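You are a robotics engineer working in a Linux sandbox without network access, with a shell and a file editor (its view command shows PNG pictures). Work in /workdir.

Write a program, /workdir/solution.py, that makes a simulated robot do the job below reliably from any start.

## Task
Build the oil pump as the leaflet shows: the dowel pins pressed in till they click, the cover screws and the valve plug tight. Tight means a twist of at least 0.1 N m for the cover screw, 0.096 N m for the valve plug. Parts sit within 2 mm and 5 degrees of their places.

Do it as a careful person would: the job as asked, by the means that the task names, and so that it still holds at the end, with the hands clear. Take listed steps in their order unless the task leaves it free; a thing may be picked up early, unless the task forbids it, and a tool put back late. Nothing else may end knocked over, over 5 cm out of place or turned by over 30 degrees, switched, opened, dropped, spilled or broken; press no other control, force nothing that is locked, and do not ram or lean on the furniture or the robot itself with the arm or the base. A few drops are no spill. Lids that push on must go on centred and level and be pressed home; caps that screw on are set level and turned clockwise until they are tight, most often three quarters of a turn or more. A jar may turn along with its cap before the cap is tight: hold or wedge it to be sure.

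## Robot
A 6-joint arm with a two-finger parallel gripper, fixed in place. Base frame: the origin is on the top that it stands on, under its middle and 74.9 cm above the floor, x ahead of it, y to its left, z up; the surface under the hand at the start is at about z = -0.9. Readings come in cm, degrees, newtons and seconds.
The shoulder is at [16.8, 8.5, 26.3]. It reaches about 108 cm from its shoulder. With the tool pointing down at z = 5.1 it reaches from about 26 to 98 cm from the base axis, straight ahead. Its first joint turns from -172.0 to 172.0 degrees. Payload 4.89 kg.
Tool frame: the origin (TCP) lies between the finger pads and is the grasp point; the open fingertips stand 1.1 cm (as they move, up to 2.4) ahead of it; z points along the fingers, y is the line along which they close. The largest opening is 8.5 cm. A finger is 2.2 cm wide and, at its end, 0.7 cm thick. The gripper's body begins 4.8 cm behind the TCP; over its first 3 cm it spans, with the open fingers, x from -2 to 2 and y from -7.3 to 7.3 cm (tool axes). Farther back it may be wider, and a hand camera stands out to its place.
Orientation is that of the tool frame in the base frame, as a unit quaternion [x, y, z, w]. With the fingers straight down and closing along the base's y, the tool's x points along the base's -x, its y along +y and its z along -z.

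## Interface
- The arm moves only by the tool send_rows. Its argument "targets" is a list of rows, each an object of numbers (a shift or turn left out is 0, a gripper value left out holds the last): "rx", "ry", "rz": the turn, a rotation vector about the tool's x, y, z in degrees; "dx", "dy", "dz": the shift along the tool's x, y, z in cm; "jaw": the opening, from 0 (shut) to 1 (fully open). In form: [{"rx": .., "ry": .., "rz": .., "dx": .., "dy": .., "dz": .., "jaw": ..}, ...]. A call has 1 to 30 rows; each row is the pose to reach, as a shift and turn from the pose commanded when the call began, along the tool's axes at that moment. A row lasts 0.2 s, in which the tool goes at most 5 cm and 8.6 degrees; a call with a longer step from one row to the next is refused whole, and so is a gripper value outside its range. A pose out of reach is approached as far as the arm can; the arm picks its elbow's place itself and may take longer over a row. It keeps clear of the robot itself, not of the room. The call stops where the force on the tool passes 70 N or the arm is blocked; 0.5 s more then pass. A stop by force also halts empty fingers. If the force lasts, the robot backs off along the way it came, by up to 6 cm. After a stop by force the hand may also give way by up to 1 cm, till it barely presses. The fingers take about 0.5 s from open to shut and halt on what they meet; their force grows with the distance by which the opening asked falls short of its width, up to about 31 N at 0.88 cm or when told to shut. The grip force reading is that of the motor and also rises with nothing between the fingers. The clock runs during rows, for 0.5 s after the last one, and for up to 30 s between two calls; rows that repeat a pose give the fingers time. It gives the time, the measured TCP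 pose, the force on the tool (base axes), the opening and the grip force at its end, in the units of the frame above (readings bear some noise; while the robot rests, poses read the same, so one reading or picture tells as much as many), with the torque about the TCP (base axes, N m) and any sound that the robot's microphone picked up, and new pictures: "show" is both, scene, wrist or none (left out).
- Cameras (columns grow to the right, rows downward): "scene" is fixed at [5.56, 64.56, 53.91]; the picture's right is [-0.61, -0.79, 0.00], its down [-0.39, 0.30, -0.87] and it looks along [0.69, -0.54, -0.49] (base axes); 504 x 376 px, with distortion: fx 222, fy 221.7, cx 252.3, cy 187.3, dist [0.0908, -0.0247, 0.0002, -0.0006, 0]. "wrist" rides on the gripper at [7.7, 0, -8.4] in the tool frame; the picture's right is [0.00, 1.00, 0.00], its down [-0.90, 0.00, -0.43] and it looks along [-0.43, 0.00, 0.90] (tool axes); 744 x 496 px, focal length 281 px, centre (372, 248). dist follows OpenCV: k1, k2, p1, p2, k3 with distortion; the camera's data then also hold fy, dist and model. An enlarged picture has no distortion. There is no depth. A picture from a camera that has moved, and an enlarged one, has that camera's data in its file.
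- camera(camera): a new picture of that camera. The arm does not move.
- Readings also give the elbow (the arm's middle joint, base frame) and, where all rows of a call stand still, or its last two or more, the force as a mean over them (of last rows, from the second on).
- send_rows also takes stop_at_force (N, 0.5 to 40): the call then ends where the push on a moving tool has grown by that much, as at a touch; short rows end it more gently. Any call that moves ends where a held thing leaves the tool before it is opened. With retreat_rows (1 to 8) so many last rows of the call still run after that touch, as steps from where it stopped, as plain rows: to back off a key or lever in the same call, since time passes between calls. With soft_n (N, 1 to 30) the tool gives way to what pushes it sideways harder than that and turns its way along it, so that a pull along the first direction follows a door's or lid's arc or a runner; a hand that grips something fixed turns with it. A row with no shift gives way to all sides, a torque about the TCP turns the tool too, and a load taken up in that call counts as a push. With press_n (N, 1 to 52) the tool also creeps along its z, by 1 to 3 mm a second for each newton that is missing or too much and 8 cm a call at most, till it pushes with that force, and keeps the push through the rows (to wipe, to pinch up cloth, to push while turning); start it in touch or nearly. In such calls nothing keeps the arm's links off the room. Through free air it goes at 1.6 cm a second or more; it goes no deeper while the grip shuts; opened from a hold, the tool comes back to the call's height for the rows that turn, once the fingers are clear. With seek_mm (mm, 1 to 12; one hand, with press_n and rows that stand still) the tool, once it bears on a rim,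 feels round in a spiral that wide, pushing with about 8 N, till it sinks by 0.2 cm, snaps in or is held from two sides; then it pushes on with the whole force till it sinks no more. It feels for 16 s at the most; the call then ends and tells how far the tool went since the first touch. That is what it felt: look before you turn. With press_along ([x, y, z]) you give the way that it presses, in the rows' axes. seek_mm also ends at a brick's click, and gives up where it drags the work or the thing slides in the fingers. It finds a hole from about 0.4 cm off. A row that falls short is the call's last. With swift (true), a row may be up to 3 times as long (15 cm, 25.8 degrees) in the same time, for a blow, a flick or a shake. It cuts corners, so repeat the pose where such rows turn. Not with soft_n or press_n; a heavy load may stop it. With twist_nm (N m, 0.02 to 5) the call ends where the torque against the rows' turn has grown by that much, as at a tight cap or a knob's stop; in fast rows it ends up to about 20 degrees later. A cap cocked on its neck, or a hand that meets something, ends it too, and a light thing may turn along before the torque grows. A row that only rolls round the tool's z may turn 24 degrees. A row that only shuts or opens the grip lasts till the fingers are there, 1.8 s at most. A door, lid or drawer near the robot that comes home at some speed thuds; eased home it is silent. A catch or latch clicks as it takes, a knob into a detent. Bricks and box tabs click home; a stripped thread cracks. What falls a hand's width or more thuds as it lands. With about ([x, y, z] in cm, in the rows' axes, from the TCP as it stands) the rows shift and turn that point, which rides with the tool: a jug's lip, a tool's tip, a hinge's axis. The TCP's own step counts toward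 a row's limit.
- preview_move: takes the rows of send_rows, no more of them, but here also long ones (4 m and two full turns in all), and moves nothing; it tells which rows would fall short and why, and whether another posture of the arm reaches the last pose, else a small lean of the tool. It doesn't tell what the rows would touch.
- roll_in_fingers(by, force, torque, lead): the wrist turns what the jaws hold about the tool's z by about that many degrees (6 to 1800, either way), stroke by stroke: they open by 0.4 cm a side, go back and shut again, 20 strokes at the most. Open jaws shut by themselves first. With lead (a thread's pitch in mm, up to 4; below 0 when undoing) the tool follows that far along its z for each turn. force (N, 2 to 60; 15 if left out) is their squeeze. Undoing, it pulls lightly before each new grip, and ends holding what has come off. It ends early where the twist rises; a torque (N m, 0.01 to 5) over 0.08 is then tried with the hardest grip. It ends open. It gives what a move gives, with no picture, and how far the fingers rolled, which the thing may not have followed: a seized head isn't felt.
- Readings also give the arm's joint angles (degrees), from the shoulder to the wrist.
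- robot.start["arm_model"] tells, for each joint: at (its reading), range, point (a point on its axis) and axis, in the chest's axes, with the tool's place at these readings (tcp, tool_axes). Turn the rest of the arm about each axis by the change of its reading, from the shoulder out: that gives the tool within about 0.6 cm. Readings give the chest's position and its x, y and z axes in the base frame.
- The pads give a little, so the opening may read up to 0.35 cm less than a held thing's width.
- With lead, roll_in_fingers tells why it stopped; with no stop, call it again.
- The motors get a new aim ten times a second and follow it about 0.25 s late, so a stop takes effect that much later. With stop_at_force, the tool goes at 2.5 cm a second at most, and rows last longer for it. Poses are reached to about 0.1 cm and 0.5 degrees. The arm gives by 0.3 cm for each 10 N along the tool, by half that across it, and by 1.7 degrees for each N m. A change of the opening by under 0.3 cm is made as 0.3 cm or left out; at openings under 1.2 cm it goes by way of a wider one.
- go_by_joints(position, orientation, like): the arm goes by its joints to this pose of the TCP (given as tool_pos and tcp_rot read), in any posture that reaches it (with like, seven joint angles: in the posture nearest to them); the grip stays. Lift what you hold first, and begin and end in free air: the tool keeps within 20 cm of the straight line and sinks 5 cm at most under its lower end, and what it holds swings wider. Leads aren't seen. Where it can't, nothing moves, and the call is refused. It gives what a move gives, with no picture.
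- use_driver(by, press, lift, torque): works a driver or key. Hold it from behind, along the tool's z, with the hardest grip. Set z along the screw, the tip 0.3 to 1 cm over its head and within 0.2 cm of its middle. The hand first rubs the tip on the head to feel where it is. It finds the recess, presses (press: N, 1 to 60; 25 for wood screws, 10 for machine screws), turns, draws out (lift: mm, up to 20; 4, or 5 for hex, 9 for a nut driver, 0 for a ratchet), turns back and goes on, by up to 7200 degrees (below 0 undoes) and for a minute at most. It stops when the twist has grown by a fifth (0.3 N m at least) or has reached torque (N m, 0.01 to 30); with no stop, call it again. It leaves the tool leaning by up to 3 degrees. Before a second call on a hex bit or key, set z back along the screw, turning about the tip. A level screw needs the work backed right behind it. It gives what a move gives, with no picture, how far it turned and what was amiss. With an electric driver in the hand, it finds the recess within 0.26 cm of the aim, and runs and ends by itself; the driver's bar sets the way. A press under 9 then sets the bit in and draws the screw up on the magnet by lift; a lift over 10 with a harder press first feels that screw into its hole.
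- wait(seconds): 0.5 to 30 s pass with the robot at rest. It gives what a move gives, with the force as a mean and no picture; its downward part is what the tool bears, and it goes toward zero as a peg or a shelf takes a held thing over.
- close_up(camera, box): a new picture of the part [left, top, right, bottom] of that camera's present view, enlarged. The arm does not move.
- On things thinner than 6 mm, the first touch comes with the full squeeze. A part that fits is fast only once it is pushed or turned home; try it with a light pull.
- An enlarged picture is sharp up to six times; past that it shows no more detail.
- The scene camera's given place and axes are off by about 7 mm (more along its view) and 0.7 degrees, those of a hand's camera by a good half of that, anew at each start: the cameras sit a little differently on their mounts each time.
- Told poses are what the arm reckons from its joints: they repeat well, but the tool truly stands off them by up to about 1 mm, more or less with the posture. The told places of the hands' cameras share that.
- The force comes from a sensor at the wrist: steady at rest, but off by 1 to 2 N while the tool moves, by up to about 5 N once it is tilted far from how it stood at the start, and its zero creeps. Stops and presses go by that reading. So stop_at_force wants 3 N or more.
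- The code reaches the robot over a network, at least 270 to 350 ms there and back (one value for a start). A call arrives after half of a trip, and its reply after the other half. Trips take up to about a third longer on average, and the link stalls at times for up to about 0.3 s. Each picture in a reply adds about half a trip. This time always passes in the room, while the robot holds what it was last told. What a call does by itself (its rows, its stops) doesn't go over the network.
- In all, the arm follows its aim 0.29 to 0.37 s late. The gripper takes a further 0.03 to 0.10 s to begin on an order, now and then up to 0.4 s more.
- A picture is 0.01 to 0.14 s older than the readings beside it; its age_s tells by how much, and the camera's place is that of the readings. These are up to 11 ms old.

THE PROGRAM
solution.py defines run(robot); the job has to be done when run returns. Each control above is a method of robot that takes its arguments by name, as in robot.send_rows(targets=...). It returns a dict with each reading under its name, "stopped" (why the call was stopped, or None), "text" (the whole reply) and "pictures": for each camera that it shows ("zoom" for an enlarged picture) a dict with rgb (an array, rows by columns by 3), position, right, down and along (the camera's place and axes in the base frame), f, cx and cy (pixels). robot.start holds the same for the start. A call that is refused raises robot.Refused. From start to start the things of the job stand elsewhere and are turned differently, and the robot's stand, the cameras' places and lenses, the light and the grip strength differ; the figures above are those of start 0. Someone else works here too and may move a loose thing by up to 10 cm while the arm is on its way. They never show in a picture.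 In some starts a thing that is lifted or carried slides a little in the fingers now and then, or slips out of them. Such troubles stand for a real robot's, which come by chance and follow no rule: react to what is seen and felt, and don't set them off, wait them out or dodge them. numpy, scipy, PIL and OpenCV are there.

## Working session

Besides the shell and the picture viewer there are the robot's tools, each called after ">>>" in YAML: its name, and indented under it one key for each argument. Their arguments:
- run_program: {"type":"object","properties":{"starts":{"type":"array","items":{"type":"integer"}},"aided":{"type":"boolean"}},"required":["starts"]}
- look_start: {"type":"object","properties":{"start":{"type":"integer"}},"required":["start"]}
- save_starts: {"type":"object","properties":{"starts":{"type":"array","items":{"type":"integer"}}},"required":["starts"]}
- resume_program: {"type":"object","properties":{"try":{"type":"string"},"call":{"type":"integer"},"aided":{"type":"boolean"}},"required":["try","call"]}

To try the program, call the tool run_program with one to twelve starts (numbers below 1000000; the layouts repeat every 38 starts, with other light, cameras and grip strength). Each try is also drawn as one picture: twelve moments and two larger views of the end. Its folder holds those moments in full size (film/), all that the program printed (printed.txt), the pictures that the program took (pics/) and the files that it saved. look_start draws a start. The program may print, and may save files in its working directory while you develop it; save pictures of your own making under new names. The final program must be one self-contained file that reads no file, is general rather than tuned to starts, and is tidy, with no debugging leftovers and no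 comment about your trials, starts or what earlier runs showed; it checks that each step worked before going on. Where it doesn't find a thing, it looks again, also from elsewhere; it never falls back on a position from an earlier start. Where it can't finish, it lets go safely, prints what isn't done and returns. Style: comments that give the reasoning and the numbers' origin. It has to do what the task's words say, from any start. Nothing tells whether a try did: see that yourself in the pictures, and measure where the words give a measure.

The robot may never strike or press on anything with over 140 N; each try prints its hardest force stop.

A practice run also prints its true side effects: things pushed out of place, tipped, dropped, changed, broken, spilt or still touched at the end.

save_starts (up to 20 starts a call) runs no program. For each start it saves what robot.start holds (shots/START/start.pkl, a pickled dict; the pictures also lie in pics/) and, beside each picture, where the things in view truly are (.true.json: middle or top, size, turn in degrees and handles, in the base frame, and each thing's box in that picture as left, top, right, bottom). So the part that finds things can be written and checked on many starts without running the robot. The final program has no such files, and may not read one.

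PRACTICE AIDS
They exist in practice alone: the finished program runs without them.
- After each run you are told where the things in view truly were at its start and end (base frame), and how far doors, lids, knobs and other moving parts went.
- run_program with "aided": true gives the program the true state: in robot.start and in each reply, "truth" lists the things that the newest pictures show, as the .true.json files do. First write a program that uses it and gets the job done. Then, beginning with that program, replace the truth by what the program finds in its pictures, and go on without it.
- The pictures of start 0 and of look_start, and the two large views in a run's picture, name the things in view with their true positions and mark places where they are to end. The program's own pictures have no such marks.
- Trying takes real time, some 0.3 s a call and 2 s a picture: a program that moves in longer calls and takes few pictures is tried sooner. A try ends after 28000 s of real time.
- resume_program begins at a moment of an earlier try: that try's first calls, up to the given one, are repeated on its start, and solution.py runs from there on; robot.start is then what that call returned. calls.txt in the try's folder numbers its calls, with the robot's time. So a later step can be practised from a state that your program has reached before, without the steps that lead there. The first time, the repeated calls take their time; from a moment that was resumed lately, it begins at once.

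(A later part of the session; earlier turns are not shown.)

```bash
cd /workdir && cat src/10_arm.py
```

```text
# ------------------------------------------------------------------------------------------------
# The arm and the hand
# ------------------------------------------------------------------------------------------------

# The lengths are those of robot.start["arm_model"]. The ranges keep a few degrees inside the true
# ones, off the wrist's singular postures, and under the 159 degrees at which the elbow is halted.
SHOULDER = np.array([6.0, 0.0, 26.3])
UPPER_ARM, FOREARM, SIDE_STEP, WRIST_LINK, HAND_LENGTH = 42.5, 39.22, 13.4, 10.0, 24.21
JOINT_RANGES = np.array([(-165, 165), (-90, 107), (10, 157.5), (-60, 268), (20, 160), (-171, 171)])
# The hand camera in the tool frame, as its pictures tell it, and the gripper's sizes.
CAMERA = frame((7.725, -0.036, -8.472), np.c_[Y, (-0.90274, 0, -0.43019), (-0.43019, 0, 0.90274)])
FULL_OPENING = 8.5
PAD_WIDTH, PAD_LENGTH = 2.2, 3.75
ROW_KEYS = "dx", "dy", "dz", "rx", "ry", "rz"


def joints_for(poses, ranges=JOINT_RANGES):
    """The joint angles for tool poses, in the posture of the start; NaN where out of reach."""
    axis = axis_of(poses)
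    wrist = place_of(poses) - HAND_LENGTH * axis - SHOULDER
    with np.errstate(invalid="ignore"):
        pan = np.arctan2(wrist @ Y, wrist @ X) - np.arcsin(SIDE_STEP / length(wrist[..., :2]))
        ahead = np.stack([np.cos(pan), np.sin(pan), 0 * pan], -1)
        pitch = np.arctan2(-dot(axis, ahead), -axis @ UP)
        link = ahead * np.cos(pitch)[..., None] - UP * np.sin(pitch)[..., None]
        out, up = dot(wrist - WRIST_LINK * link, ahead), (wrist - WRIST_LINK * link) @ UP
        elbow = np.arccos((out ** 2 + up ** 2 - UPPER_ARM ** 2 - FOREARM ** 2)
                          / (2 * UPPER_ARM * FOREARM))
        lean = np.arctan2(out, up) - np.arctan2(FOREARM * np.sin(elbow),
                                                UPPER_ARM + FOREARM * np.cos(elbow))
        swivel = np.arccos(dot(axis, np.cross(UP, ahead)))
        roll = np.arctan2(dot(link, poses[..., :3, 1]), -dot(link, poses[..., :3, 0]))
        joints = np.degrees(np.stack([pan, lean, elbow, lean + elbow - pitch, swivel, roll], -1))
        within = ((joints >= ranges[:, 0]) & (joints <= ranges[:, 1])).all(-1)
    return np.where(within[..., None], joints, np.nan)


def pose_for(joints):
    pan, lean, elbow, wrist, swivel, roll = joints
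    return (level(SHOULDER, pan) @ turn(Y, lean) @ shift(z=UPPER_ARM) @ turn(Y, elbow)
            @ shift(z=FOREARM) @ turn(Y, -wrist) @ shift(WRIST_LINK, SIDE_STEP)
            @ turn(X, 90 - swivel) @ turn(Y, 180) @ turn(UP, roll) @ shift(z=HAND_LENGTH))


def reachable(poses):
    return ~np.isnan(joints_for(poses)[..., 0])


def arm_points(joints):
    """Points on the undersides of balls, 6.8 cm in radius, that enclose the arm's links."""
    pan, lean, elbow, wrist = np.radians(joints.T[:4, :, None])
    ahead = np.cos(pan) * X + np.sin(pan) * Y
    upper, fore, link = (size * (np.sin(angle) * ahead + np.cos(angle) * UP) for size, angle in (
        (UPPER_ARM, lean), (FOREARM, lean + elbow), (WRIST_LINK, lean + elbow - wrist + np.pi / 2)))
    side = SIDE_STEP * np.cross(UP, ahead)
    centres = [start + share * way
               for start, way, count in ((side, upper, 7), (upper, fore, 7),
                                         (upper + fore, side, 3), (upper + fore + side, link, 3))
               for share in np.linspace(0, 1, count)]
    ball = [polar(6.8 * np.cos(dip), angle, -6.8 * np.sin(dip))
            for dip, step in ((0, 30), (0.5, 30), (1, 45), (np.pi / 2, 360))
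            for angle in range(0, 360, step)]
    return (SHOULDER + np.stack(centres, 1)[:, :, None] + ball).reshape(len(joints), -1, 3)


def fingertip(opening):
    """How far the fingertips stand ahead of the TCP: they swing on links 5.715 cm long."""
    return np.sqrt(5.715 ** 2 - (opening / 2 - 0.52) ** 2) - 3.26


def fingertips(opening):
    """Points along the front edges of the two pads."""
    return np.array(list(itertools.product(np.linspace(-0.5, 0.5, 19) * PAD_WIDTH,
                                           (-opening / 2, opening / 2), [fingertip(opening)])))


def hand_parts(opening):
    """The hand as convex prisms along the tool's x: (outline in y and z, from x, to x). The pads
    are exact; what lies behind them is drawn ever more amply."""
    tip = np.array([opening / 2, fingertip(opening)])
    bend = (3.06, -8.38) + polar(3.21, 29.5 - np.degrees(np.arcsin((tip[0] - 0.52) / 5.715)))[:2]
    pad = tip + [(0, 0), (0.7, 0), (0.7, -PAD_LENGTH), (0, -PAD_LENGTH)]
    bracket = tip + [(0.7, -0.6), (1.15, -0.6), (1.35, -0.9), (1.35, -4), (0.7, -4)]
    links = np.vstack([tip + [(0.1, -3.8), (1.4, -3.8), (3.05, -4.5)],
                       bend + [(0.8, 0.4), (0.8, -0.8)], [(3.7, -9.5), (0.6, -8.4)]])
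    inner_link = np.array([(tip[0] - 0.3, -3.9), (tip[0] + 1.7, -3.9), (2.3, -8), (0.5, -8)])
    finger = (pad, PAD_WIDTH / 2), (bracket, 0.75), (links, 1.45), (inner_link, 2.1)
    palm = rectangle(8, 5, (0, -7.2)), -2.2, 2.2
    camera = rectangle(4.2, 5.6, (0, -10.2)), -6.2, 10.5
    body = rectangle(8.4, 12, (0, -14.5)), -4.2, 4.2
    return [(outline * (side, 1), -x, x) for outline, x in finger for side in (1, -1)] + [
        palm, camera, body]


def prism(outline, xs):
    return np.vstack([np.c_[np.full(len(outline), x), outline] for x in xs])


@functools.lru_cache(maxsize=None)
def hand_points(opening, coarse=False):
    """Points all over the hand, set more closely on the fingers; or its corners only."""
    points = [fingertips(opening)]
    for outline, low, high in hand_parts(opening):
        if coarse:
            points.append(prism(outline, (low, high)))
            continue
        step = 0.55 if high < 1.2 else 0.8 if high < 2 else 1.7
        rim = np.vstack([np.linspace(a, b, int(length(b - a) / step) + 1, endpoint=False)
                         for a, b in zip(outline, np.roll(outline, 1, 0))])
        points.append(prism(rim, np.linspace(low, high, round((high - low) / step) + 1)))
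        if step > 0.55:
            inner = [rim[::k] + share * (rim.mean(0) - rim[::k])
                     for k, share in ((2, 0.35), (4, 0.7))]
            points.append(prism(np.vstack(inner), (low, high)))
    return np.vstack(points)


class Arm:
    """Moves the arm by poses. Rows count from the pose last commanded, which is tracked as aim."""

    def __init__(self, robot):
        self.robot = robot
        self.sounds, self.told_to_shut = "", False
        self.note(robot.start)
        self.aim = self.pose

    def call(self, control, **arguments):
        try:
            return getattr(self.robot, control)(**arguments)
        except self.robot.Refused as refusal:
            raise NoWay(f"{control} was refused: {refusal}") from refusal

    def note(self, reply):
        self.reply = reply
        self.pose = frame(reply["tool_pos"], Rotation.from_quat(reply["tcp_rot"]).as_matrix())
        self.opening, self.twist = reply["opening"], reply["wrist_torque"][2]
        self.sounds += str(reply.get("heard") or "")

    @property
    def squeezes(self):
        return self.told_to_shut and self.opening > 0.3

    def rows(self, poses):
        """A rotation vector flips at half a turn; the rows carry it on beyond that instead."""
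        rows, last = [], np.zeros(3)
        for step in inverse(self.aim) @ poses:
            vector = turn_vector(step)
            last = min(vector, vector - 360 * unit(vector), key=lambda way: length(way - last))
            rows.append(dict(zip(ROW_KEYS, np.r_[place_of(step), last].tolist())))
        return rows

    def follow(self, poses, opening=None, **stops):
        """Goes through the poses; gives the reason if that ended early."""
        jaw = {}
        if opening is not None:
            jaw, self.told_to_shut = {"jaw": min(float(opening) / FULL_OPENING, 1)}, opening == 0
        for first in range(0, len(poses), 30):
            part = poses[first:first + 30]
            rows = [row | jaw for row in self.rows(part)]
            self.note(self.call("send_rows", targets=rows, **stops))
            fell_short = "out of reach" in self.reply["text"]
            ended = "out of reach" if fell_short else self.reply["stopped"]
            self.aim = self.pose if ended else part[-1]
            if ended:
                return ended
        return None

    def glide(self, poses, opening=None):
        """Moves through free air. At rest there, the reading tells the commanded pose to within
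        the motors' steps of about 1 mm, so half of a small difference goes into aim."""
        ended = self.follow(poses + poses[-1:], opening)
        if ended:
            raise Setback(f"a move ended early: {ended}")
        self.aim = blend(self.aim, self.pose, 1.0 if apart(self.aim, self.pose) > 0.13 else 0.5)

    def go(self, pose, step=4.0):
        self.glide(straight(self.aim, pose, step))

    def lift(self, height):
        self.go(raised(self.aim, height), step=1.0)

    def feel(self, pose, force, step=0.15):
        """Creeps toward the pose; true if something touched on the way."""
        ended = self.follow(straight(self.aim, pose, step) + [pose], stop_at_force=force)
        if ended and "force" not in ended:
            raise Setback(f"a move ended early: {ended}")
        return bool(ended)

    def set_jaws(self, opening):
        self.follow([self.aim], opening)

    def roll(self, angle, opening=None, sink=0.0, step=20.0, **stops):
        """Sets the jaws, then turns about the fingers' axis while going so far along it."""
        if opening is not None:
            self.set_jaws(opening)
        shares = np.r_[np.linspace(0, 1, int(np.ceil(abs(angle) / step)) + 1)[1:], 1, 1]
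        return self.follow([self.aim @ level(share * sink * UP, share * angle) for share in shares],
                           **stops)

    def drive(self, angle, torque):
        """Works a held screwdriver, pressing as for machine screws; gives the turn and the stop."""
        self.note(self.call("use_driver", by=angle, press=10, lift=4, torque=torque))
        self.aim = self.pose
        return self.reply.get("turned") or 0.0, self.reply["stopped"] or ""

    def ease_off(self):
        """Brings a joint that a stop or the screwdriver has left outside its range back into it."""
        joints = joints_for(self.aim, JOINT_RANGES + (-20, 20))
        if not reachable(self.aim) and np.isfinite(joints).all():
            self.go(pose_for(np.clip(joints, *(JOINT_RANGES + (0.5, -0.5)).T)))

    def would_reach(self, poses):
        """Asks the robot itself, which alone knows where the arm would meet its own body."""
        picks = np.unique(np.linspace(len(poses) - 1, 0, 30).astype(int))
        try:
            reply = self.call("preview_move", targets=self.rows([poses[i] for i in picks]))
        except NoWay:
            return False
        return "would fall short" not in reply["text"]


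def raised(pose, height):
    """The pose lifted; at the rim of the arm's reach it is also drawn toward the middle of that."""
    offset = (place_of(pose) - SHOULDER) * (1, 1, 0)
    inward = unit(offset) * np.sign(55 - length(offset))
    tries = [moved(pose, height * (UP + slant * inward)) for slant in (0, 0.1, 0.2, 0.35, 0.6)]
    return tries[int(np.argmax(reachable(np.array(tries))))]


# ------------------------------------------------------------------------------------------------
# Keeping clear of things
# ------------------------------------------------------------------------------------------------

TRAVEL_ROOM, TRAVEL_HEIGHT = 2.0, 1.6  # left round and over every thing while the hand travels


class Terrain:
    """The height of whatever stands on the bench, on a grid of 1 mm, each solid widened by room."""

    CELLS = 1150  # to each side of the base: a little more than the arm reaches

    def __init__(self, floor, solids, room):
        self.grid = np.full((2 * self.CELLS,) * 2, floor, np.float32)
        for points in sorted(solids, key=lambda solid: solid[:, 2].max()):
            outline = cv2.convexHull(np.int32((points[:, :2] * 10 + self.CELLS) * 16))
            top = float(points[:, 2].max())
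            cv2.fillConvexPoly(self.grid, outline, top, shift=4)
            if room:
                cv2.polylines(self.grid, [outline], True, top, round(20 * room), shift=4)

    def height(self, points):
        cells = np.rint(points[..., :2] * 10).astype(np.int32) + self.CELLS
        cells = np.clip(cells, 0, 2 * self.CELLS - 1)
        return self.grid[cells[..., 1], cells[..., 0]]

    def gap(self, points):
        return (points[..., 2] - self.height(points)).min(-1)

    def clearance(self, poses, opening, load=(), coarse=False):
        """For each tool pose, how far the hand, its load and the arm stay above everything; minus
        infinity where the pose is out of reach. The coarse check is quick, but too hopeful."""
        poses = np.reshape(poses, (-1, 4, 4))
        joints = joints_for(poses)
        within = np.flatnonzero(~np.isnan(joints[:, 0]))
        points = np.vstack([hand_points(round(opening, 1), coarse), *load])
        gaps = np.full(len(poses), -np.inf)
        for some in np.array_split(within, len(within) * len(points) // 50000 + 1):
            gaps[some] = self.gap(carried(poses[some], points))
            if len(some) and not coarse:
                gaps[some] = np.minimum(gaps[some], self.gap(arm_points(joints[some])))
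        return gaps


def sweep(start, goal):
    """Poses along the straight way in joint space, which keeps every joint in its range. Where
    that way sags, it is lifted."""
    first, last = joints_for(start), joints_for(goal)
    if np.isnan([first, last]).any():
        return None
    count = 1
    while True:
        shares = np.linspace(0, 1, count + 1)
        poses = np.array([pose_for(first + share * (last - first)) for share in shares])
        poses[:, 2, 3] = np.maximum(poses[:, 2, 3], np.interp(shares, (0, 1), poses[[0, -1], 2, 3]))
        excess = max(max(apart(a, b) / 4.2, turned_by(a, b) / 7.8)  # a little under a row's limits
                     for a, b in zip(poses, poses[1:]))
        if excess <= 1:
            return list(poses[1:])
        count = int(np.ceil(count * excess))


def upright(pose):
    """A pose high up with the fingers straight down, but with the same pan and roll. Here the hand
    can roll without its camera meeting the arm."""
    pan, *_, roll = np.nan_to_num(joints_for(pose))
    return pose_for((pan, 10, 100, 110, 90, roll))


def route(start, goal, terrain, opening, load=()):
    """Straight up, across at the least height that clears everything, straight down.

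    Nothing on the bench overhangs, so going up from a free pose and down to one is free too."""
    points = np.vstack([hand_points(round(opening, 1)), *load])
    lows = [carried(pose, points)[:, 2].min() for pose in (start, goal)]
    for height in min(lows) + np.arange(0, 46, 2.5):
        up, over = (raised(pose, max(0, height - low)) for pose, low in zip((start, goal), lows))
        across = sweep(up, over)
        if across is None:
            continue
        between = [blend(a, b, 0.5) for a, b in zip([up] + across, across)]
        if terrain.clearance([up] + across + between, opening, load).min() > TRAVEL_HEIGHT - 0.2:
            return ((straight(start, up, 3) if height > lows[0] else []) + across
                    + (straight(over, goal, 3) if height > lows[1] else []))
    return None
```

```bash
cd /workdir && sed -n 161,190p runs/045_start75971/log.txt | cut -c1-260; echo; sed -n 155,192p runs/045_start16626/log.txt | cut -c1-260; cat exp/dbg2.py
```

```text
[782 1698] STEP the valve plug
[791 1709]  locate valve plug True 0.80 [ 27.66 -16.99  -4.96] t0.2 h121 y-57.2 moved 0.03
[793 1709]  grasp w1.9 open3.4 lean0 tilt0 cam0.0 tipmid [0.   0.   0.25]
[798 1725]    hover [-0.02 -0.04 -0.02] 0.88
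[803 1733]    ! None stopped in row 5: the held thing left the tool; the commanded pose is now the measured one [] [ 24.64 -15.27   6.7 ] t179.7 h-99 y-57.7 F[1.0, 1.0, -1.1] Tz0.0 o0.0 
[803 1733] SETBACK a move ended early: stopped in row 5: the held thing left the tool; the commanded pose is now the measured one 
[804 1734] STEP the valve plug
[813 1744]  locate valve plug False 0.04 [ 24.61 -15.23  -4.99] t0.3 h81 y-57.7 moved 0.00
[828 1762] sort_out (16, 16) ['valve plug']
[837 1773]  examine [ 17.7 -11.8  -4.9] [(0.71, 'valve plug')] [ 17.71 -11.82  -4.91] t92.8 h126 y26.2
[837 1773]   still missing []
[846 1783]  locate valve plug True 0.70 [ 17.71 -11.82  -4.91] t92.7 h126 y26.1 moved 0.00
[848 1783]  grasp w2.1 open3.6 lean75 tilt18 cam-0.3 tipmid [0.39 0.13 0.49]
[852 1796]    hover [-0.03 -0.03  0.  ] 0.88
[857 1805]    ! None stopped in row 7: the held thing left the tool; the commanded pose is now the measured one [] [15.45 -8.49  6.19] t164.7 h4 y109.8 F[0.3, 0.4, -1.8] Tz0.01 o0.0 
[857 1805] SETBACK a move ended early: stopped in row 7: the held thing left the tool; the commanded pose is now the measured one 
[858 1807] STEP the valve plug
[867 1816]  locate valve plug False 0.04 [16.2  -8.98 -4.84] t79.8 h114 y38.9 moved 0.00
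[882 1836] sort_out (16, 16) ['valve plug']
[891 1848]  examine [  8.  -10.7  -4.9] [(0.71, 'valve plug')] [  7.95 -10.68  -4.91] t100.5 h-154 y-46.8
[891 1848]   still missing []
[900 1858]  locate valve plug True 0.69 [  7.94 -10.7   -4.93] t100.6 h-155 y-47.1 moved 0.03
[902 1858]  grasp w2.1 open3.6 lean38 tilt63 cam0.9 tipmid [-0.14  0.08  0.01]
[906 1870]    hover [-0.04  0.02  0.03] 0.84
[913 1885]    in hand [-0.02  0.01 -0.06] [-1. -0.  0.] 0.70 2.2
[913 1885]    mark [-0.   -0.01  0.01] 0.86
[915 1890]    feel True [-0.02  0.    0.06] F[-0.8, -0.6, -2.6] Tz-0.01 o2.2 
[926 1903]  seated valve plug 0.81 [ 8.06 -0.    1.56] t0.3 h68 y-0.8
[930 1908]    hover [-0.01  0.01 -0.02] 0.89
[933 1919]    roll 120  [8.02 0.01 4.09] t17 F[-2.1, -2.7, -1.3] Tz-0.01 o1.89 

[759 1692] STEP the valve plug
[768 1702]  locate valve plug True 0.74 [ 8.44 -7.88 -4.9 ] t92.5 h-90 y2.8 moved 0.05
[770 1702]  grasp w2.1 open3.6 lean30 tilt63 cam0.9 tipmid [-0.17  0.19 -0.23]
[774 1713]    hover [ 0.02  0.03 -0.04] 0.84
[779 1722]    ! None stopped in row 5: the held thing left the tool; the commanded pose is now the measured one [] [ 8.69 -9.14  7.98] t119.1 h90 y88.9 F[-2.6, -0.7, 0.6] Tz0.16 o0.0 
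[779 1722] SETBACK a move ended early: stopped in row 5: the held thing left the tool; the commanded pose is now the measured one 
[780 1724] STEP the valve plug
[789 1735]  locate valve plug False 0.16 [ 8.69 -7.23 -4.87] t90.9 h-90 y0.4 moved 0.00
[804 1753] sort_out (16, 16) ['valve plug']
[813 1765]  examine [ 11.1 -10.8  -5.1] [(0.29, 'valve plug'), (0.59, 'valve plug')] [ 10.9  -10.83  -4.97] t180.0 h148 y32.3
[813 1765]   still missing []
[822 1776]  locate valve plug True 0.60 [ 10.89 -10.82  -5.03] t179.7 h-147 y32.5 moved 0.06
[824 1776]  grasp w2.1 open3.6 lean180 tilt0 cam0.0 tipmid [0.   0.   0.85]
[829 1793]    hover [-0.02  0.07  0.03] 0.67
[833 1799]    in hand [-0.04 -0.03  0.  ] [-0. -1.  0.] 0.60 2.29
[835 1804]    ! None stopped in row 9: the held thing left the tool; the commanded pose is now the measured one [] [ 14.25 -12.67   7.98] t161.7 h85 y156.1 F[-0.6, -0.9, -0.8] Tz-0.01 o0.0 thud
[835 1804] SETBACK a move ended early: stopped in row 9: the held thing left the tool; the commanded pose is now the measured one 
[836 1806] STEP the valve plug
[845 1816]  locate valve plug False 0.11 [ 14.31 -12.22  -4.73] t161.8 h83 y9.9 moved 0.00
[860 1836] sort_out (16, 16) ['valve plug']
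[869 1849]  examine [ 28.6 -19.5  -5.2] [(0.27, 'valve plug'), (0.58, 'valve plug')] [ 28.72 -19.45  -5.03] t179.4 h-90 y11.3
[869 1849]   still missing []
[878 1860]  locate valve plug True 0.62 [ 28.7  -19.47  -5.  ] t179.9 h-178 y10.3 moved 0.05
[880 1860]  grasp w2.1 open3.6 lean180 tilt0 cam0.0 tipmid [0.   0.   0.85]
[884 1871]    hover [-0.03  0.02  0.01] 0.64
[888 1878]    in hand [-0.01  0.    0.  ] [ 0. -0.  0.] 0.61 2.29
[892 1894]    feel True [ 0.08 -0.05  0.47] F[-2.3, -0.1, 1.2] Tz0.26 o2.29 
[894 1897]  laid [ 21.28 -19.76  -4.62] t117.7 h117 y-63.8
[904 1910]  locate valve plug True 0.75 [ 21.15 -20.35  -4.92] t92.6 h124 y24.6 moved 0.68
[906 1910]  grasp w2.1 open3.6 lean30 tilt63 cam0.9 tipmid [-0.25 -0.03 -0.11]
[910 1924]    hover [-0.04 -0.04 -0.05] 0.83
[917 1938]    in hand [ 0.08 -0.07  0.04] [-2. -5. -4.] 0.69 1.93
[917 1938]    mark [-0.05  0.04 -0.01] 0.88
[919 1941]    in hand [0.03 0.06 0.05] [-1.  0. -1.] 0.74 1.93
[919 1941]    mark [-0.05  0.05 -0.04] 0.85
[921 1946]    feel True [0.01 0.02 0.03] F[-1.6, -0.9, 0.5] Tz-0.08 o1.93 
[932 1958]  seated valve plug 0.80 [8.09 0.01 1.48] t0.3 h136 y0.0
[937 1970]    hover [0.   0.05 0.01] 0.88

def rd(): r=G['arm'].reply; return f"F{r['ft_force']} Tz{r['wrist_torque'][2]} o{r['opening']} {r.get('heard') or ''}"
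@wrapm(Builder,'persist')
def _(old,s,name,step):
    def st():
        log('STEP',name)
        if s.bench.things: dump('step',step=name)
        try: return step()
        except MISHAPS as e: log("SETBACK",str(e)[:110],"" if isinstance(e,Setback) else "CRASH"+__import__("traceback").format_exc()[-900:]); raise
    return old(s,name,st)
@wrapm(Scout,'locate')
def _(old,s,th):
    p=th.pose; G['rec']=[]; st=state(); r=old(s,th); dump('locate',views=G['views'],kind=th.kind.name,prior=p,pose=th.pose)
    log(' locate',th.kind.name,r,f'{agreement(th.shape,G["views"],th.pose):.2f}',rel(th.pose),f'moved {apart(p,th.pose):.2f}'); return r
@wrapm(Handler,'grasp')
def _(old,s,T,h):
    g=inverse(h.inner)
    log(f' grasp w{h.width} open{h.opening:.1f} lean{angle_between(axis_of(g),-UP):.0f} tilt{angle_between(axis_of(T),-UP):.0f} cam{T[2,0]:.1f} tipmid',carried(g,(0,0,fingertip(h.width))))
    return old(s,T,h)
@wrapm(Handler,'draw_out')
def _(old,s,th,P):
    log(' stroke',rel(P[0]),place_of(P[-1]-P[0])@G['bench'].pump[:3,:3]); old(s,th,P)
@wrapm(Handler,'make_room')
def _(old,s,th): log(' stroke none: make_room'); old(s,th)
@wrapm(Handler,'offset_of')
def _(old,s,sh,p,view=None):
    v=view or s.rover.close_view(place_of(p),3*sh.size+2); r=old(s,sh,p,v)
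    if not view: dump('hover',views=[v],prior=p)
    log('   mark' if view else '   hover',r,f'{agreement(sh,[v],refine(sh,[v],p,SHIFT_FREEDOM,stiffness=40)):.2f}'); return r
_inf=in_fingers
def in_fingers(kind,v,tool,i0):
    dump('hand',views=[v],kind=kind.name,tool=tool,inner=i0); m,p=_inf(kind,v,tool,i0); q=inverse(tool)@p
    log('   in hand',place_of(q-i0),turn_vector(q@inverse(i0)).round(0),f'{m:.2f}',G['arm'].opening); return m,p
@wrapm(Handler,'line_up')
def _(old,s,seat): G['goal']=old(s,seat); return G['goal']
@wrapm(Handler,'press_on')
def _(old,s,th,f): log(' press_on',th.kind.name,f); old(s,th,f)
@wrapm(Handler,'insert')
def _(old,s,seat):
    G['ins']=1
    try: return old(s,seat)
    finally: G['ins']=0
@wrapm(Arm,'feel')
def _(old,s,pose,force,step=.15):
    r=old(s,pose,force,step)
    if r or (G.get('ins') and step<1): log('   feel',r,place_of(s.pose)-place_of(G['goal'] if G.get('ins') and step<1 else pose),rd())
    return r
@wrapm(Arm,'note')
def _(old,s,r):
    old(s,r)
    if 'arm' in G and (r.get('heard') or 'turned' in r or length(np.array(r['ft_force']))>15 or (r.get('stopped') and 'asked' not in r['stopped'])): log('   !',r.get('turned'),str(r['stopped'])[:90],[l for l in r['text'].split('\n') if 'turned' in r and not l.startswith(('time','tool_','tcp_','ft_','wrist_','opening','finger_','joint','elbow','chest'))],rel(s.pose),rd())
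@wrapm(Arm,'roll')
def _(old,s,a,*b,**k):
    r=old(s,a,*b,**k)
    if a>0: log('   roll',a,(r or '')[:40],rel(s.pose)[:20],rd())
    return r
@wrapm(Handler,'lay_down')
def _(old,s): th=s.rover.hold.thing; old(s); log(' laid',rel(th.pose))
_sf=seated_fit
def seated_fit(kind,shape,views,pose):
    m,p=_sf(kind,shape,views,pose); dump('seat',views=views,kind=kind.name,prior=pose,pose=p,lowest=shape._lowest); log(' seated',kind.name,f'{m:.2f}',rel(p)); return m,p
@wrapm(Builder,'steps')
def _(old,s):
    S=old(s)
    if os.path.exists('/workdir/resume.txt') and s.arm.reply['time']>1:
        a=open('/workdir/resume.txt').read().split('\n'); d=pickle.load(open(a[0].strip(),'rb')); K={k.name:k for k in list(globals().values()) if isinstance(k,Kind)}
        for n,p,f in d['things']: s.bench.add(K[n],p).fitted=f
        s.bench.floor=d['floor']; s.bench.unseen=d['unseen']; s.rover.mount=d['mount']; s.scout.bench_tint=d['tint']; s.scout.driver_yaw=heading(s.bench.pose_of(DRIVER)[:3,0]); G['n']=d['n']
        S=S[[n for n,_ in S].index(d['step']):]
        if a[1:] and a[1].strip(): env=globals()|dict(S=S,s=s); exec('\n'.join(a[1:]),env); S=env['S']
    return S
@wrapm(Rover,'__init__')
def _(old,s,arm,bench):
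    if 'wrist' not in arm.robot.start.get('pictures',{}): arm.robot.start=dict(arm.robot.start,pictures=arm.robot.r.camera(camera='wrist')['pictures'])
    old(s,arm,bench)
_run=run
def run(robot):
    if 'tool_pos' not in robot.start: robot.start.update(robot.wait(seconds=.5))
    try: _run(robot)
    except Exception:
        import traceback; log('CRASH',traceback.format_exc()[-900:])
    import resource; log('END cpu',round(time.process_time()),'MB',resource.getrusage(0).ru_maxrss//1000)
```

```bash
cd /workdir && cat src/20_shapes.py src/30_vision.py
```

```text
# ------------------------------------------------------------------------------------------------
# Edge models
# ------------------------------------------------------------------------------------------------

def circle(radius, centre=(0, 0), count=40):
    angles = np.linspace(0, 2 * np.pi, count, endpoint=False)
    return np.c_[np.cos(angles), np.sin(angles)] * radius + np.asarray(centre)[:2]


def rectangle(size_x, size_y, centre=(0, 0)):
    return np.array([[1, -1], [1, 1], [-1, 1], [-1, -1]]) * [size_x / 2, size_y / 2] + centre


def inset(outline, by):
    """A counter-clockwise outline with each of its sides moved inward."""
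    sides = unit(np.roll(outline, -1, 0) - outline)
    inward = np.c_[-sides[:, 1], sides[:, 0]]
    before = np.roll(inward, 1, 0)
    return outline + by * (inward + before) / (1 + (inward * before).sum(1))[:, None]


class Shape:
    """A thing's edges, as points with their direction and the normals of the two faces there."""

    def __init__(self, spacing):
        self.spacing = spacing
        self._edges, self._lofts = [], []
        self._solid, self._lowest = None, -np.inf

    def loft(self, levels, creases=None, cornered=False, hollow=False):
        """Adds a body through the levels (z, outline), from the bottom up.

        creases gives, for each level, how surely its rim shows inside the silhouette;
        cornered says that the upright edges show too; a hollow loft is a hole."""
        rings = np.array([np.c_[outline, np.full(len(outline), z)] for z, outline in levels])
        sides = np.roll(rings, -1, 1) - rings
        faces = unit(np.cross(sides[:-1] + sides[1:], rings[1:] - rings[:-1]))
        cap = np.tile(UP, (1, rings.shape[1], 1))
        faces = np.concatenate([-cap, -faces if hollow else faces, cap])
        for k, crease in enumerate(np.ones(len(rings)) if creases is None else creases):
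            run = np.r_[0, np.cumsum(length(sides[k]))]
            count = max(8, round(run[-1] / self.spacing))
            along = (np.arange(count) + 0.5) * run[-1] / count
            i = np.searchsorted(run, along) - 1
            way = unit(sides[k][i])
            self._edges.append(np.c_[rings[k][i] + way * (along - run[i])[:, None], way,
                                     faces[k][i], faces[k + 1][i], np.full(count, crease)])
        for k in range(0 if hollow else len(rings) - 1):
            rise = rings[k + 1] - rings[k]
            count = round(length(rise).mean() / self.spacing)
            for share in (np.arange(count) + 0.5) / max(count, 1):
                self._edges.append(np.c_[rings[k] + share * rise, unit(rise), faces[k + 1],
                                         np.roll(faces[k + 1], 1, 0),
                                         np.full(len(rise), float(cornered))])
        self._lofts.append((rings, hollow))
        return self

    def turned(self, profile, creases=None, centre=(0, 0), hollow=False):
        """Adds a round body with a profile of (z, radius)."""
        return self.loft([(z, circle(r, centre)) for z, r in profile], creases, hollow=hollow)

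    def hole(self, centre, z, radius, chamfer):
        return self.turned([(z - chamfer, radius), (z, radius + chamfer)], None, centre, True)

    def drawn(self, outline, z):
        """Adds a line on a level face."""
        return self.loft([(z, outline)], hollow=True)

    def solids(self):
        """Convex slices that together enclose the shape, each as its corner points."""
        return [np.vstack(rings[k:k + 2]) for rings, hollow in self._lofts if not hollow
                for k in range(len(rings) - 1)]

    def corners(self):
        return np.vstack([np.vstack(rings) for rings, _ in self._lofts])

    def size(self):
        return length(self.corners).max()

    def girth(self):
        return length(self.corners[:, :2]).max()

    def template(self, pose, eye):
        """A hundred of the edges seen from about the direction of eye."""
        return self._template(tuple(4 * np.rint(8 * unit(carried(inverse(pose), eye)))))

    @functools.lru_cache(maxsize=None)
    def _template(self, eye):
        edges = self.edges(np.eye(4), eye)
        picks = np.linspace(0, len(edges[0]) - 1, min(len(edges[0]), 100)).astype(int)
        return [column[picks] for column in edges]

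    @functools.lru_cache(maxsize=None)
    def above(self, z):
        """The shape without its edges below z, for a part that is sunk in a hole."""
        part = Shape(self.spacing)
        part._lofts, part._edges, part._lowest = self._lofts, self._edges, z
        return part

    def _prepare(self):
        """Fills a grid with the bodies, by which edges that the thing itself hides are told."""
        self._edges = np.vstack(self._edges)
        points = self._edges[:, :3]
        self._cell = np.ptp(points, axis=0).max() / 150
        self._corner = points.min(0) - 3 * self._cell
        size = (np.ptp(points, axis=0) / self._cell).astype(int) + 7
        grid = np.zeros(size[::-1], np.uint8)
        for rings, hollow in self._lofts:
            heights = rings[:, 0, 2]
            for layer, z in enumerate(self._corner[2] + self._cell * np.arange(size[2])):
                if heights[0] < z <= heights[-1]:
                    k = np.searchsorted(heights, z) - 1
                    share = (z - heights[k]) / (heights[k + 1] - heights[k])
                    ring = rings[k] + share * (rings[k + 1] - rings[k]) - self._corner
                    cv2.fillPoly(grid[layer], [np.int32(ring[:, :2] / self._cell * 16)],
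                                 0 if hollow else 1, shift=4)
        self._solid = ndimage.binary_erosion(grid).T
        self._edges = self._edges[points[:, 2] >= self._lowest]
        self._steps = np.geomspace(3, 130, 22) * self._cell

    def edges(self, pose, eye):
        """Points, directions (both in the shape's frame) and weights of the edges seen from eye."""
        if self._solid is None:
            self._prepare()
        eye = carried(inverse(pose), eye)
        sight = eye - self._edges[:, :3]
        first = np.einsum("ij,ij->i", sight, self._edges[:, 6:9]) > 0
        second = np.einsum("ij,ij->i", sight, self._edges[:, 9:12]) > 0
        weight = np.where(first != second, 1.0, self._edges[:, 12] * first)
        edges, sight, weight = self._edges[weight > 0], unit(sight[weight > 0]), weight[weight > 0]
        weight = weight * length(np.cross(edges[:, 3:6], sight))
        rays = edges[:, None, :3] + sight[:, None] * self._steps[:, None]
        cells = np.rint((rays - self._corner) / self._cell).astype(int)
        cells = np.clip(cells, 0, np.array(self._solid.shape) - 1)
        seen = ~self._solid[cells[..., 0], cells[..., 1], cells[..., 2]].any(1) & (weight > 0.15)
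        return edges[seen, :3], edges[seen, 3:6], weight[seen]


# ------------------------------------------------------------------------------------------------
# Pictures, and fitting edge models to them
# ------------------------------------------------------------------------------------------------

DIRECTIONS = 12  # edge directions that a template tells apart, 15 degrees each


def nudged(pose, change):
    """The pose turned (change[:3]) and shifted (change[3:]) along its own axes."""
    return pose @ frame(change[3:6], turn(change[:3])[:3, :3])


def values_at(image, pixels):
    return np.float32(cv2.remap(image, np.float32(pixels), None, cv2.INTER_LINEAR,
                                borderMode=cv2.BORDER_REPLICATE))


class View:
    """One picture of the hand camera, with the camera's pose corrected by the mount's error."""

    def __init__(self, picture, mount, hand=None):
        self.rgb = np.ascontiguousarray(picture["rgb"], np.uint8)
        self._pyramid = [self.rgb]
        self.told = frame(picture["position"],
                          np.c_[picture["right"], picture["down"], picture["along"]])
        self.focal = picture["f"]
        self.centre = np.array([picture["cx"], picture["cy"]]) - 0.5  # as array indices
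        self.remount(mount)
        self.usable = np.ones(self.rgb.shape[:2], np.uint8)
        for corners in hand or []:  # the links of the hand, which hide what lies behind them
            self.paint(self.usable, corners, 0)

    def paint(self, mask, solid, value):
        pixels = np.clip(self.project(solid), -2e4, 2e4)
        cv2.fillConvexPoly(mask, cv2.convexHull(np.int32(pixels)), value)

    def remount(self, mount):
        self.pose = self.told @ mount
        self.eye = place_of(self.pose)

    def project(self, points, pose=None):
        pose = self.pose if pose is None else pose
        local = (np.asarray(points, float) - pose[:3, 3]) @ pose[:3, :3]
        return self.centre + self.focal * local[..., :2] / np.maximum(local[..., 2:], 0.1)

    def scale_at(self, point):
        """Pixels per cm."""
        return self.focal / ((point - self.eye) @ axis_of(self.pose))

    def shows(self, points):
        pixels = np.rint(self.project(points)).astype(int)
        inside = np.clip(pixels, 3, np.array(self.usable.shape[::-1]) - 4)
        return (inside == pixels).all(-1) & (self.usable[inside[..., 1], inside[..., 0]] > 0)

    def sample(self, image, points, shrunk=1):
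        """The values of the picture, or of an image made from it, at a 2-D array of points."""
        return values_at(image, self.project(points) / shrunk)

    def colours(self, points, spacing):
        """The colours at points that lie so many pixels apart, each a mean over about as many."""
        halvings = max(0, round(np.log2(spacing)))
        while len(self._pyramid) <= halvings:
            self._pyramid.append(cv2.pyrDown(self._pyramid[-1]))
        return self.sample(self._pyramid[halvings], points, 2 ** halvings)


def edge_field(rgb, usable, blur=0.9):
    """Twice the direction of the colour gradient, as a complex number whose size goes from 0 in
    plain grain to 1 on any clear edge, so that light and contrast do not matter."""
    energy = field = brightness = 0
    for channel in cv2.split(rgb):
        channel = cv2.GaussianBlur(np.float32(channel), (0, 0), blur)
        slope = (cv2.Scharr(channel, -1, 1, 0) + 1j * cv2.Scharr(channel, -1, 0, 1)) / 32
        energy += np.abs(slope) ** 2
        field += slope ** 2
        brightness += channel / 3
    grain = float(np.percentile(energy[usable], 30)) if usable.any() else 1.0
    return field / (energy + 10 * grain + (0.035 * (brightness + 25)) ** 2) * usable


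class TopView:
    """A view redrawn on a level plane, in which a level shift of a thing is a plain shift."""

    def __init__(self, view, origin, reach, scale):
        self.view, self.origin, self.scale = view, origin, scale
        self.from_base = inverse(origin)
        self.eye = carried(self.from_base, view.eye)
        self.half = np.ceil(np.broadcast_to(reach, 2) * scale).astype(int)
        xs, ys = np.meshgrid(*(np.arange(-h, h + 1) / scale for h in self.half))
        self.points = carried(origin, np.dstack([xs, ys, 0 * xs]))
        self.rgb = view.colours(self.points, view.focal / length(self.eye) / scale)
        self.usable = ndimage.binary_erosion(view.shows(self.points), iterations=2)

    def pixel(self, points):
        points = carried(self.from_base, points)
        flat = self.eye + (points - self.eye) * self.eye[2] / (self.eye[2] - points[..., 2:])
        return flat[..., :2] * self.scale + self.half

    def strokes(self, pose, points, ways):
        """The pixels of a shape's edge points, and the index of the direction at each."""
        pixels = self.pixel(carried(pose, points))
        tangent = self.pixel(carried(pose, points + 0.01 * ways)) - pixels
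        normal = np.arctan2(tangent[..., 0], -tangent[..., 1])
        return pixels, np.rint(normal / np.pi * DIRECTIONS).astype(int) % DIRECTIONS

    def responses(self):
        """For each direction, how well each pixel agrees with an edge of that direction."""
        field = edge_field(self.rgb, self.usable)
        size = np.abs(field)
        maps = []
        for k in range(DIRECTIONS):
            agree = (field * np.exp(-2j * np.pi * k / DIRECTIONS)).real / (size + 1e-6)
            exact = np.float32(size * np.maximum(agree, 0) ** 2)
            maps.append(0.6 * cv2.dilate(exact, np.ones((3, 3))) + 0.4 * exact)
        maps = np.array(maps)
        return maps - 0.5 * maps.mean(0)  # clutter, which agrees with any direction, counts less


def search(shape, views, origin, reach, scale, attitudes, keep=6):
    """The best poses of a shape within reach (x, y) of the level frame origin, as (score, pose).

    attitudes lists (rotation, heights): each rotation is tried at its heights above origin."""
    reach = np.broadcast_to(reach, 2)
    tallest = max(max(np.abs(heights)) for _, heights in attitudes)
    tops = [TopView(view, origin, 1.1 * reach + 1.6 * shape.size + tallest + 0.5, scale)
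            for view in views]
    responses = [top.responses() for top in tops]
    xs, ys = (np.arange(-int(r * scale), int(r * scale) + 1) / scale for r in reach)
    found = []
    for rotation, heights in attitudes:
        pose = origin @ shift(z=np.mean(heights)) @ rotation
        total = np.zeros((len(heights), len(ys), len(xs)), np.float32)
        for top, response in zip(tops, responses):
            points, ways, weights = shape.template(pose, top.view.eye)
            pixels, direction = top.strokes(pose, points, ways)
            ends = [[[xs[i], ys[i], z] for i in (0, -1)] for z in heights]
            ends = np.clip(top.pixel(carried(origin, ends)), 0, 2 * top.half)
            low = np.floor(ends.min((0, 1))).astype(int)
            window = np.ceil(ends.max((0, 1))).astype(int) - low + 1
            # Each edge point adds its own window of the responses: that scores all shifts at once.
            windows = sliding_window_view(response, window[::-1], (1, 2))
            at = np.rint(pixels - top.pixel(place_of(pose))).astype(int) + low
            at = np.clip(at, 0, np.array(windows.shape[2:0:-1]) - 1)
            scores = np.tensordot(np.float32(weights / weights.sum()),
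                                  windows[direction, at[:, 1], at[:, 0]], 1)
            for k, (first, last) in enumerate(ends - low + 0.5):
                rows = np.linspace(first[1], last[1], len(ys)).astype(int)
                total[k] += scores[rows][:, np.linspace(first[0], last[0], len(xs)).astype(int)]
        k, row, column = np.unravel_index(total.argmax(), total.shape)
        pose = origin @ shift(xs[column], ys[row], heights[k]) @ rotation
        found.append((total.max() / len(views), pose))
    return distinct(found, keep, 6 / scale, 17)


def distinct(found, keep, distance, angle):
    """The best of some (score, pose), without those that are much the same as a better one."""
    best = []
    for score, pose in sorted(found, key=lambda item: -item[0]):
        if all(apart(pose, kept) > distance or turned_by(pose, kept) > angle for _, kept in best):
            best.append((score, pose))
        if len(best) == keep:
            break
    return best


def find_edges(view, shape, pose, within):
    """Looks across each model edge, within so many cm, for the nearest clear edge in the picture.

    Gives the model points, the pixels found, the edges' normals in the picture, the model's
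    weights and how clear each find is (0 to 1)."""
    points, ways, weights = shape.edges(pose, view.eye)
    shown = view.shows(carried(pose, points))
    points, ways, weights = points[shown], ways[shown], weights[shown]
    pixels = view.project(carried(pose, points))
    if not len(points):
        return points, pixels, pixels, weights, weights
    tangent = unit(view.project(carried(pose, points + 0.01 * ways)) - pixels)
    normal = np.c_[-tangent[:, 1], tangent[:, 0]]
    span = max(2.0, within * view.scale_at(place_of(pose)))
    offsets = np.arange(-np.ceil(span) - 4, np.ceil(span) + 5)
    line = pixels[:, None] + offsets[:, None] * normal[:, None]
    strips = [values_at(view.rgb, line + 1.5 * aside * tangent[:, None]) for aside in range(-2, 3)]
    strip, sideways = np.mean(strips, 0), (strips[4] + strips[3] - strips[1] - strips[0]) / 9
    # An edge is clear where the change across it outweighs the grain and the change along it.
    slope = length(ndimage.gaussian_filter1d(strip, 1.1, axis=1, order=1))
    askew = length(ndimage.gaussian_filter1d(sideways, 1.1, axis=1))
    grain = 2.5 * np.percentile(slope, 15).clip(0, 0.6) + 0.012 * (strip.mean(2) + 25)
    clear = slope ** 2 / (slope ** 2 + grain ** 2 + 4 * askew ** 2)
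    peak = (slope >= np.roll(slope, 1, 1)) & (slope > np.roll(slope, -1, 1))
    peak &= np.abs(offsets) <= span + 0.5
    merit = peak * clear * slope ** 0.25 * np.exp(-(offsets / span) ** 2)
    row, k = np.arange(len(points)), merit.argmax(1).clip(1, len(offsets) - 2)
    before, at, after = slope[row, k - 1], slope[row, k], slope[row, k + 1]
    vertex = 0.5 * (before - after) / np.minimum(before - 2 * at + after, -1e-6)  # of a parabola
    offset = offsets[k] + vertex.clip(-1, 1)
    return points, pixels + offset[:, None] * normal, normal, weights, clear[row, k] * peak[row, k]


# The ways in which a fit may move a thing, as rows of (turn about its x, y, z, shift along them).
FULL_FREEDOM = np.eye(6)
LEVEL_FREEDOM = FULL_FREEDOM[2:]
SHIFT_FREEDOM = FULL_FREEDOM[3:]
ROUND_FREEDOM = FULL_FREEDOM[[0, 1, 3, 4, 5]]
ONE_VIEW = 40.0  # the stiffness of fits to a single picture, which keeps the depth as it was known


def refine(shape, views, pose, freedom, ranges=(0.16, 0.1, 0.06, 0.04, 0.04), stiffness=1.0,
           with_mount=False):
    """Moves the pose till the model's edges lie on the pictures' edges (robust Gauss-Newton).

    A high stiffness leaves as it is what the pictures hardly tell, like the depth in a single one.
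    With with_mount, the camera's mount is fitted too and the views are corrected for it."""
    free = np.vstack([np.c_[freedom, 0 * freedom], np.eye(12)[6 if with_mount else 12:]])
    damping = np.diag(free ** 2 @ np.tile(np.repeat([2e-5, 2e-2], 3), 2)) * stiffness
    for within in ranges:
        finds = [find_edges(view, shape, pose, within) for view in views]
        trust = np.concatenate([weights * clear for *_, weights, clear in finds])
        if trust.sum() < 8:
            break

        def misses(change):
            trial = nudged(pose, change)
            return np.concatenate([
                ((view.project(carried(trial, points), nudged(view.pose, change[6:])) - pixels)
                 * normal).sum(1) / view.scale_at(place_of(pose))
                for view, (points, pixels, normal, _, _) in zip(views, finds)])

        miss = misses(np.zeros(12))
        slopes = np.array([(misses(way * 1e-3) - miss) / 1e-3 for way in free]).T
        step = np.zeros(len(free))
        for tolerance in (1.0, 0.5, 0.35, 0.35):
            weight = trust / (1 + ((miss + slopes @ step) / (tolerance * within)) ** 2) ** 2
            step = -np.linalg.solve(slopes.T @ (slopes * weight[:, None]) + damping,
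                                    slopes.T @ (weight * miss))
        change = step @ free
        pose = nudged(pose, change)
        if with_mount:
            mount = nudged(np.linalg.inv(views[0].told) @ views[0].pose, change[6:])
            for view in views:
                view.remount(mount)
    return pose


def agreement(shape, views, pose, within=0.035):
    """The share of the model's edges that the pictures show at their places."""
    got = wanted = 0.0
    for view in views:
        points, pixels, _, weights, clear = find_edges(view, shape, pose, within)
        span = max(1.5, within * view.scale_at(place_of(pose)))
        miss = length(pixels - view.project(carried(pose, points))) / span
        got += (weights * clear * np.exp(-miss ** 4)).sum()
        wanted += max(weights.sum(), 0.6 * shape.edges(pose, view.eye)[2].sum())
    return got / max(wanted, 1e-6)
```

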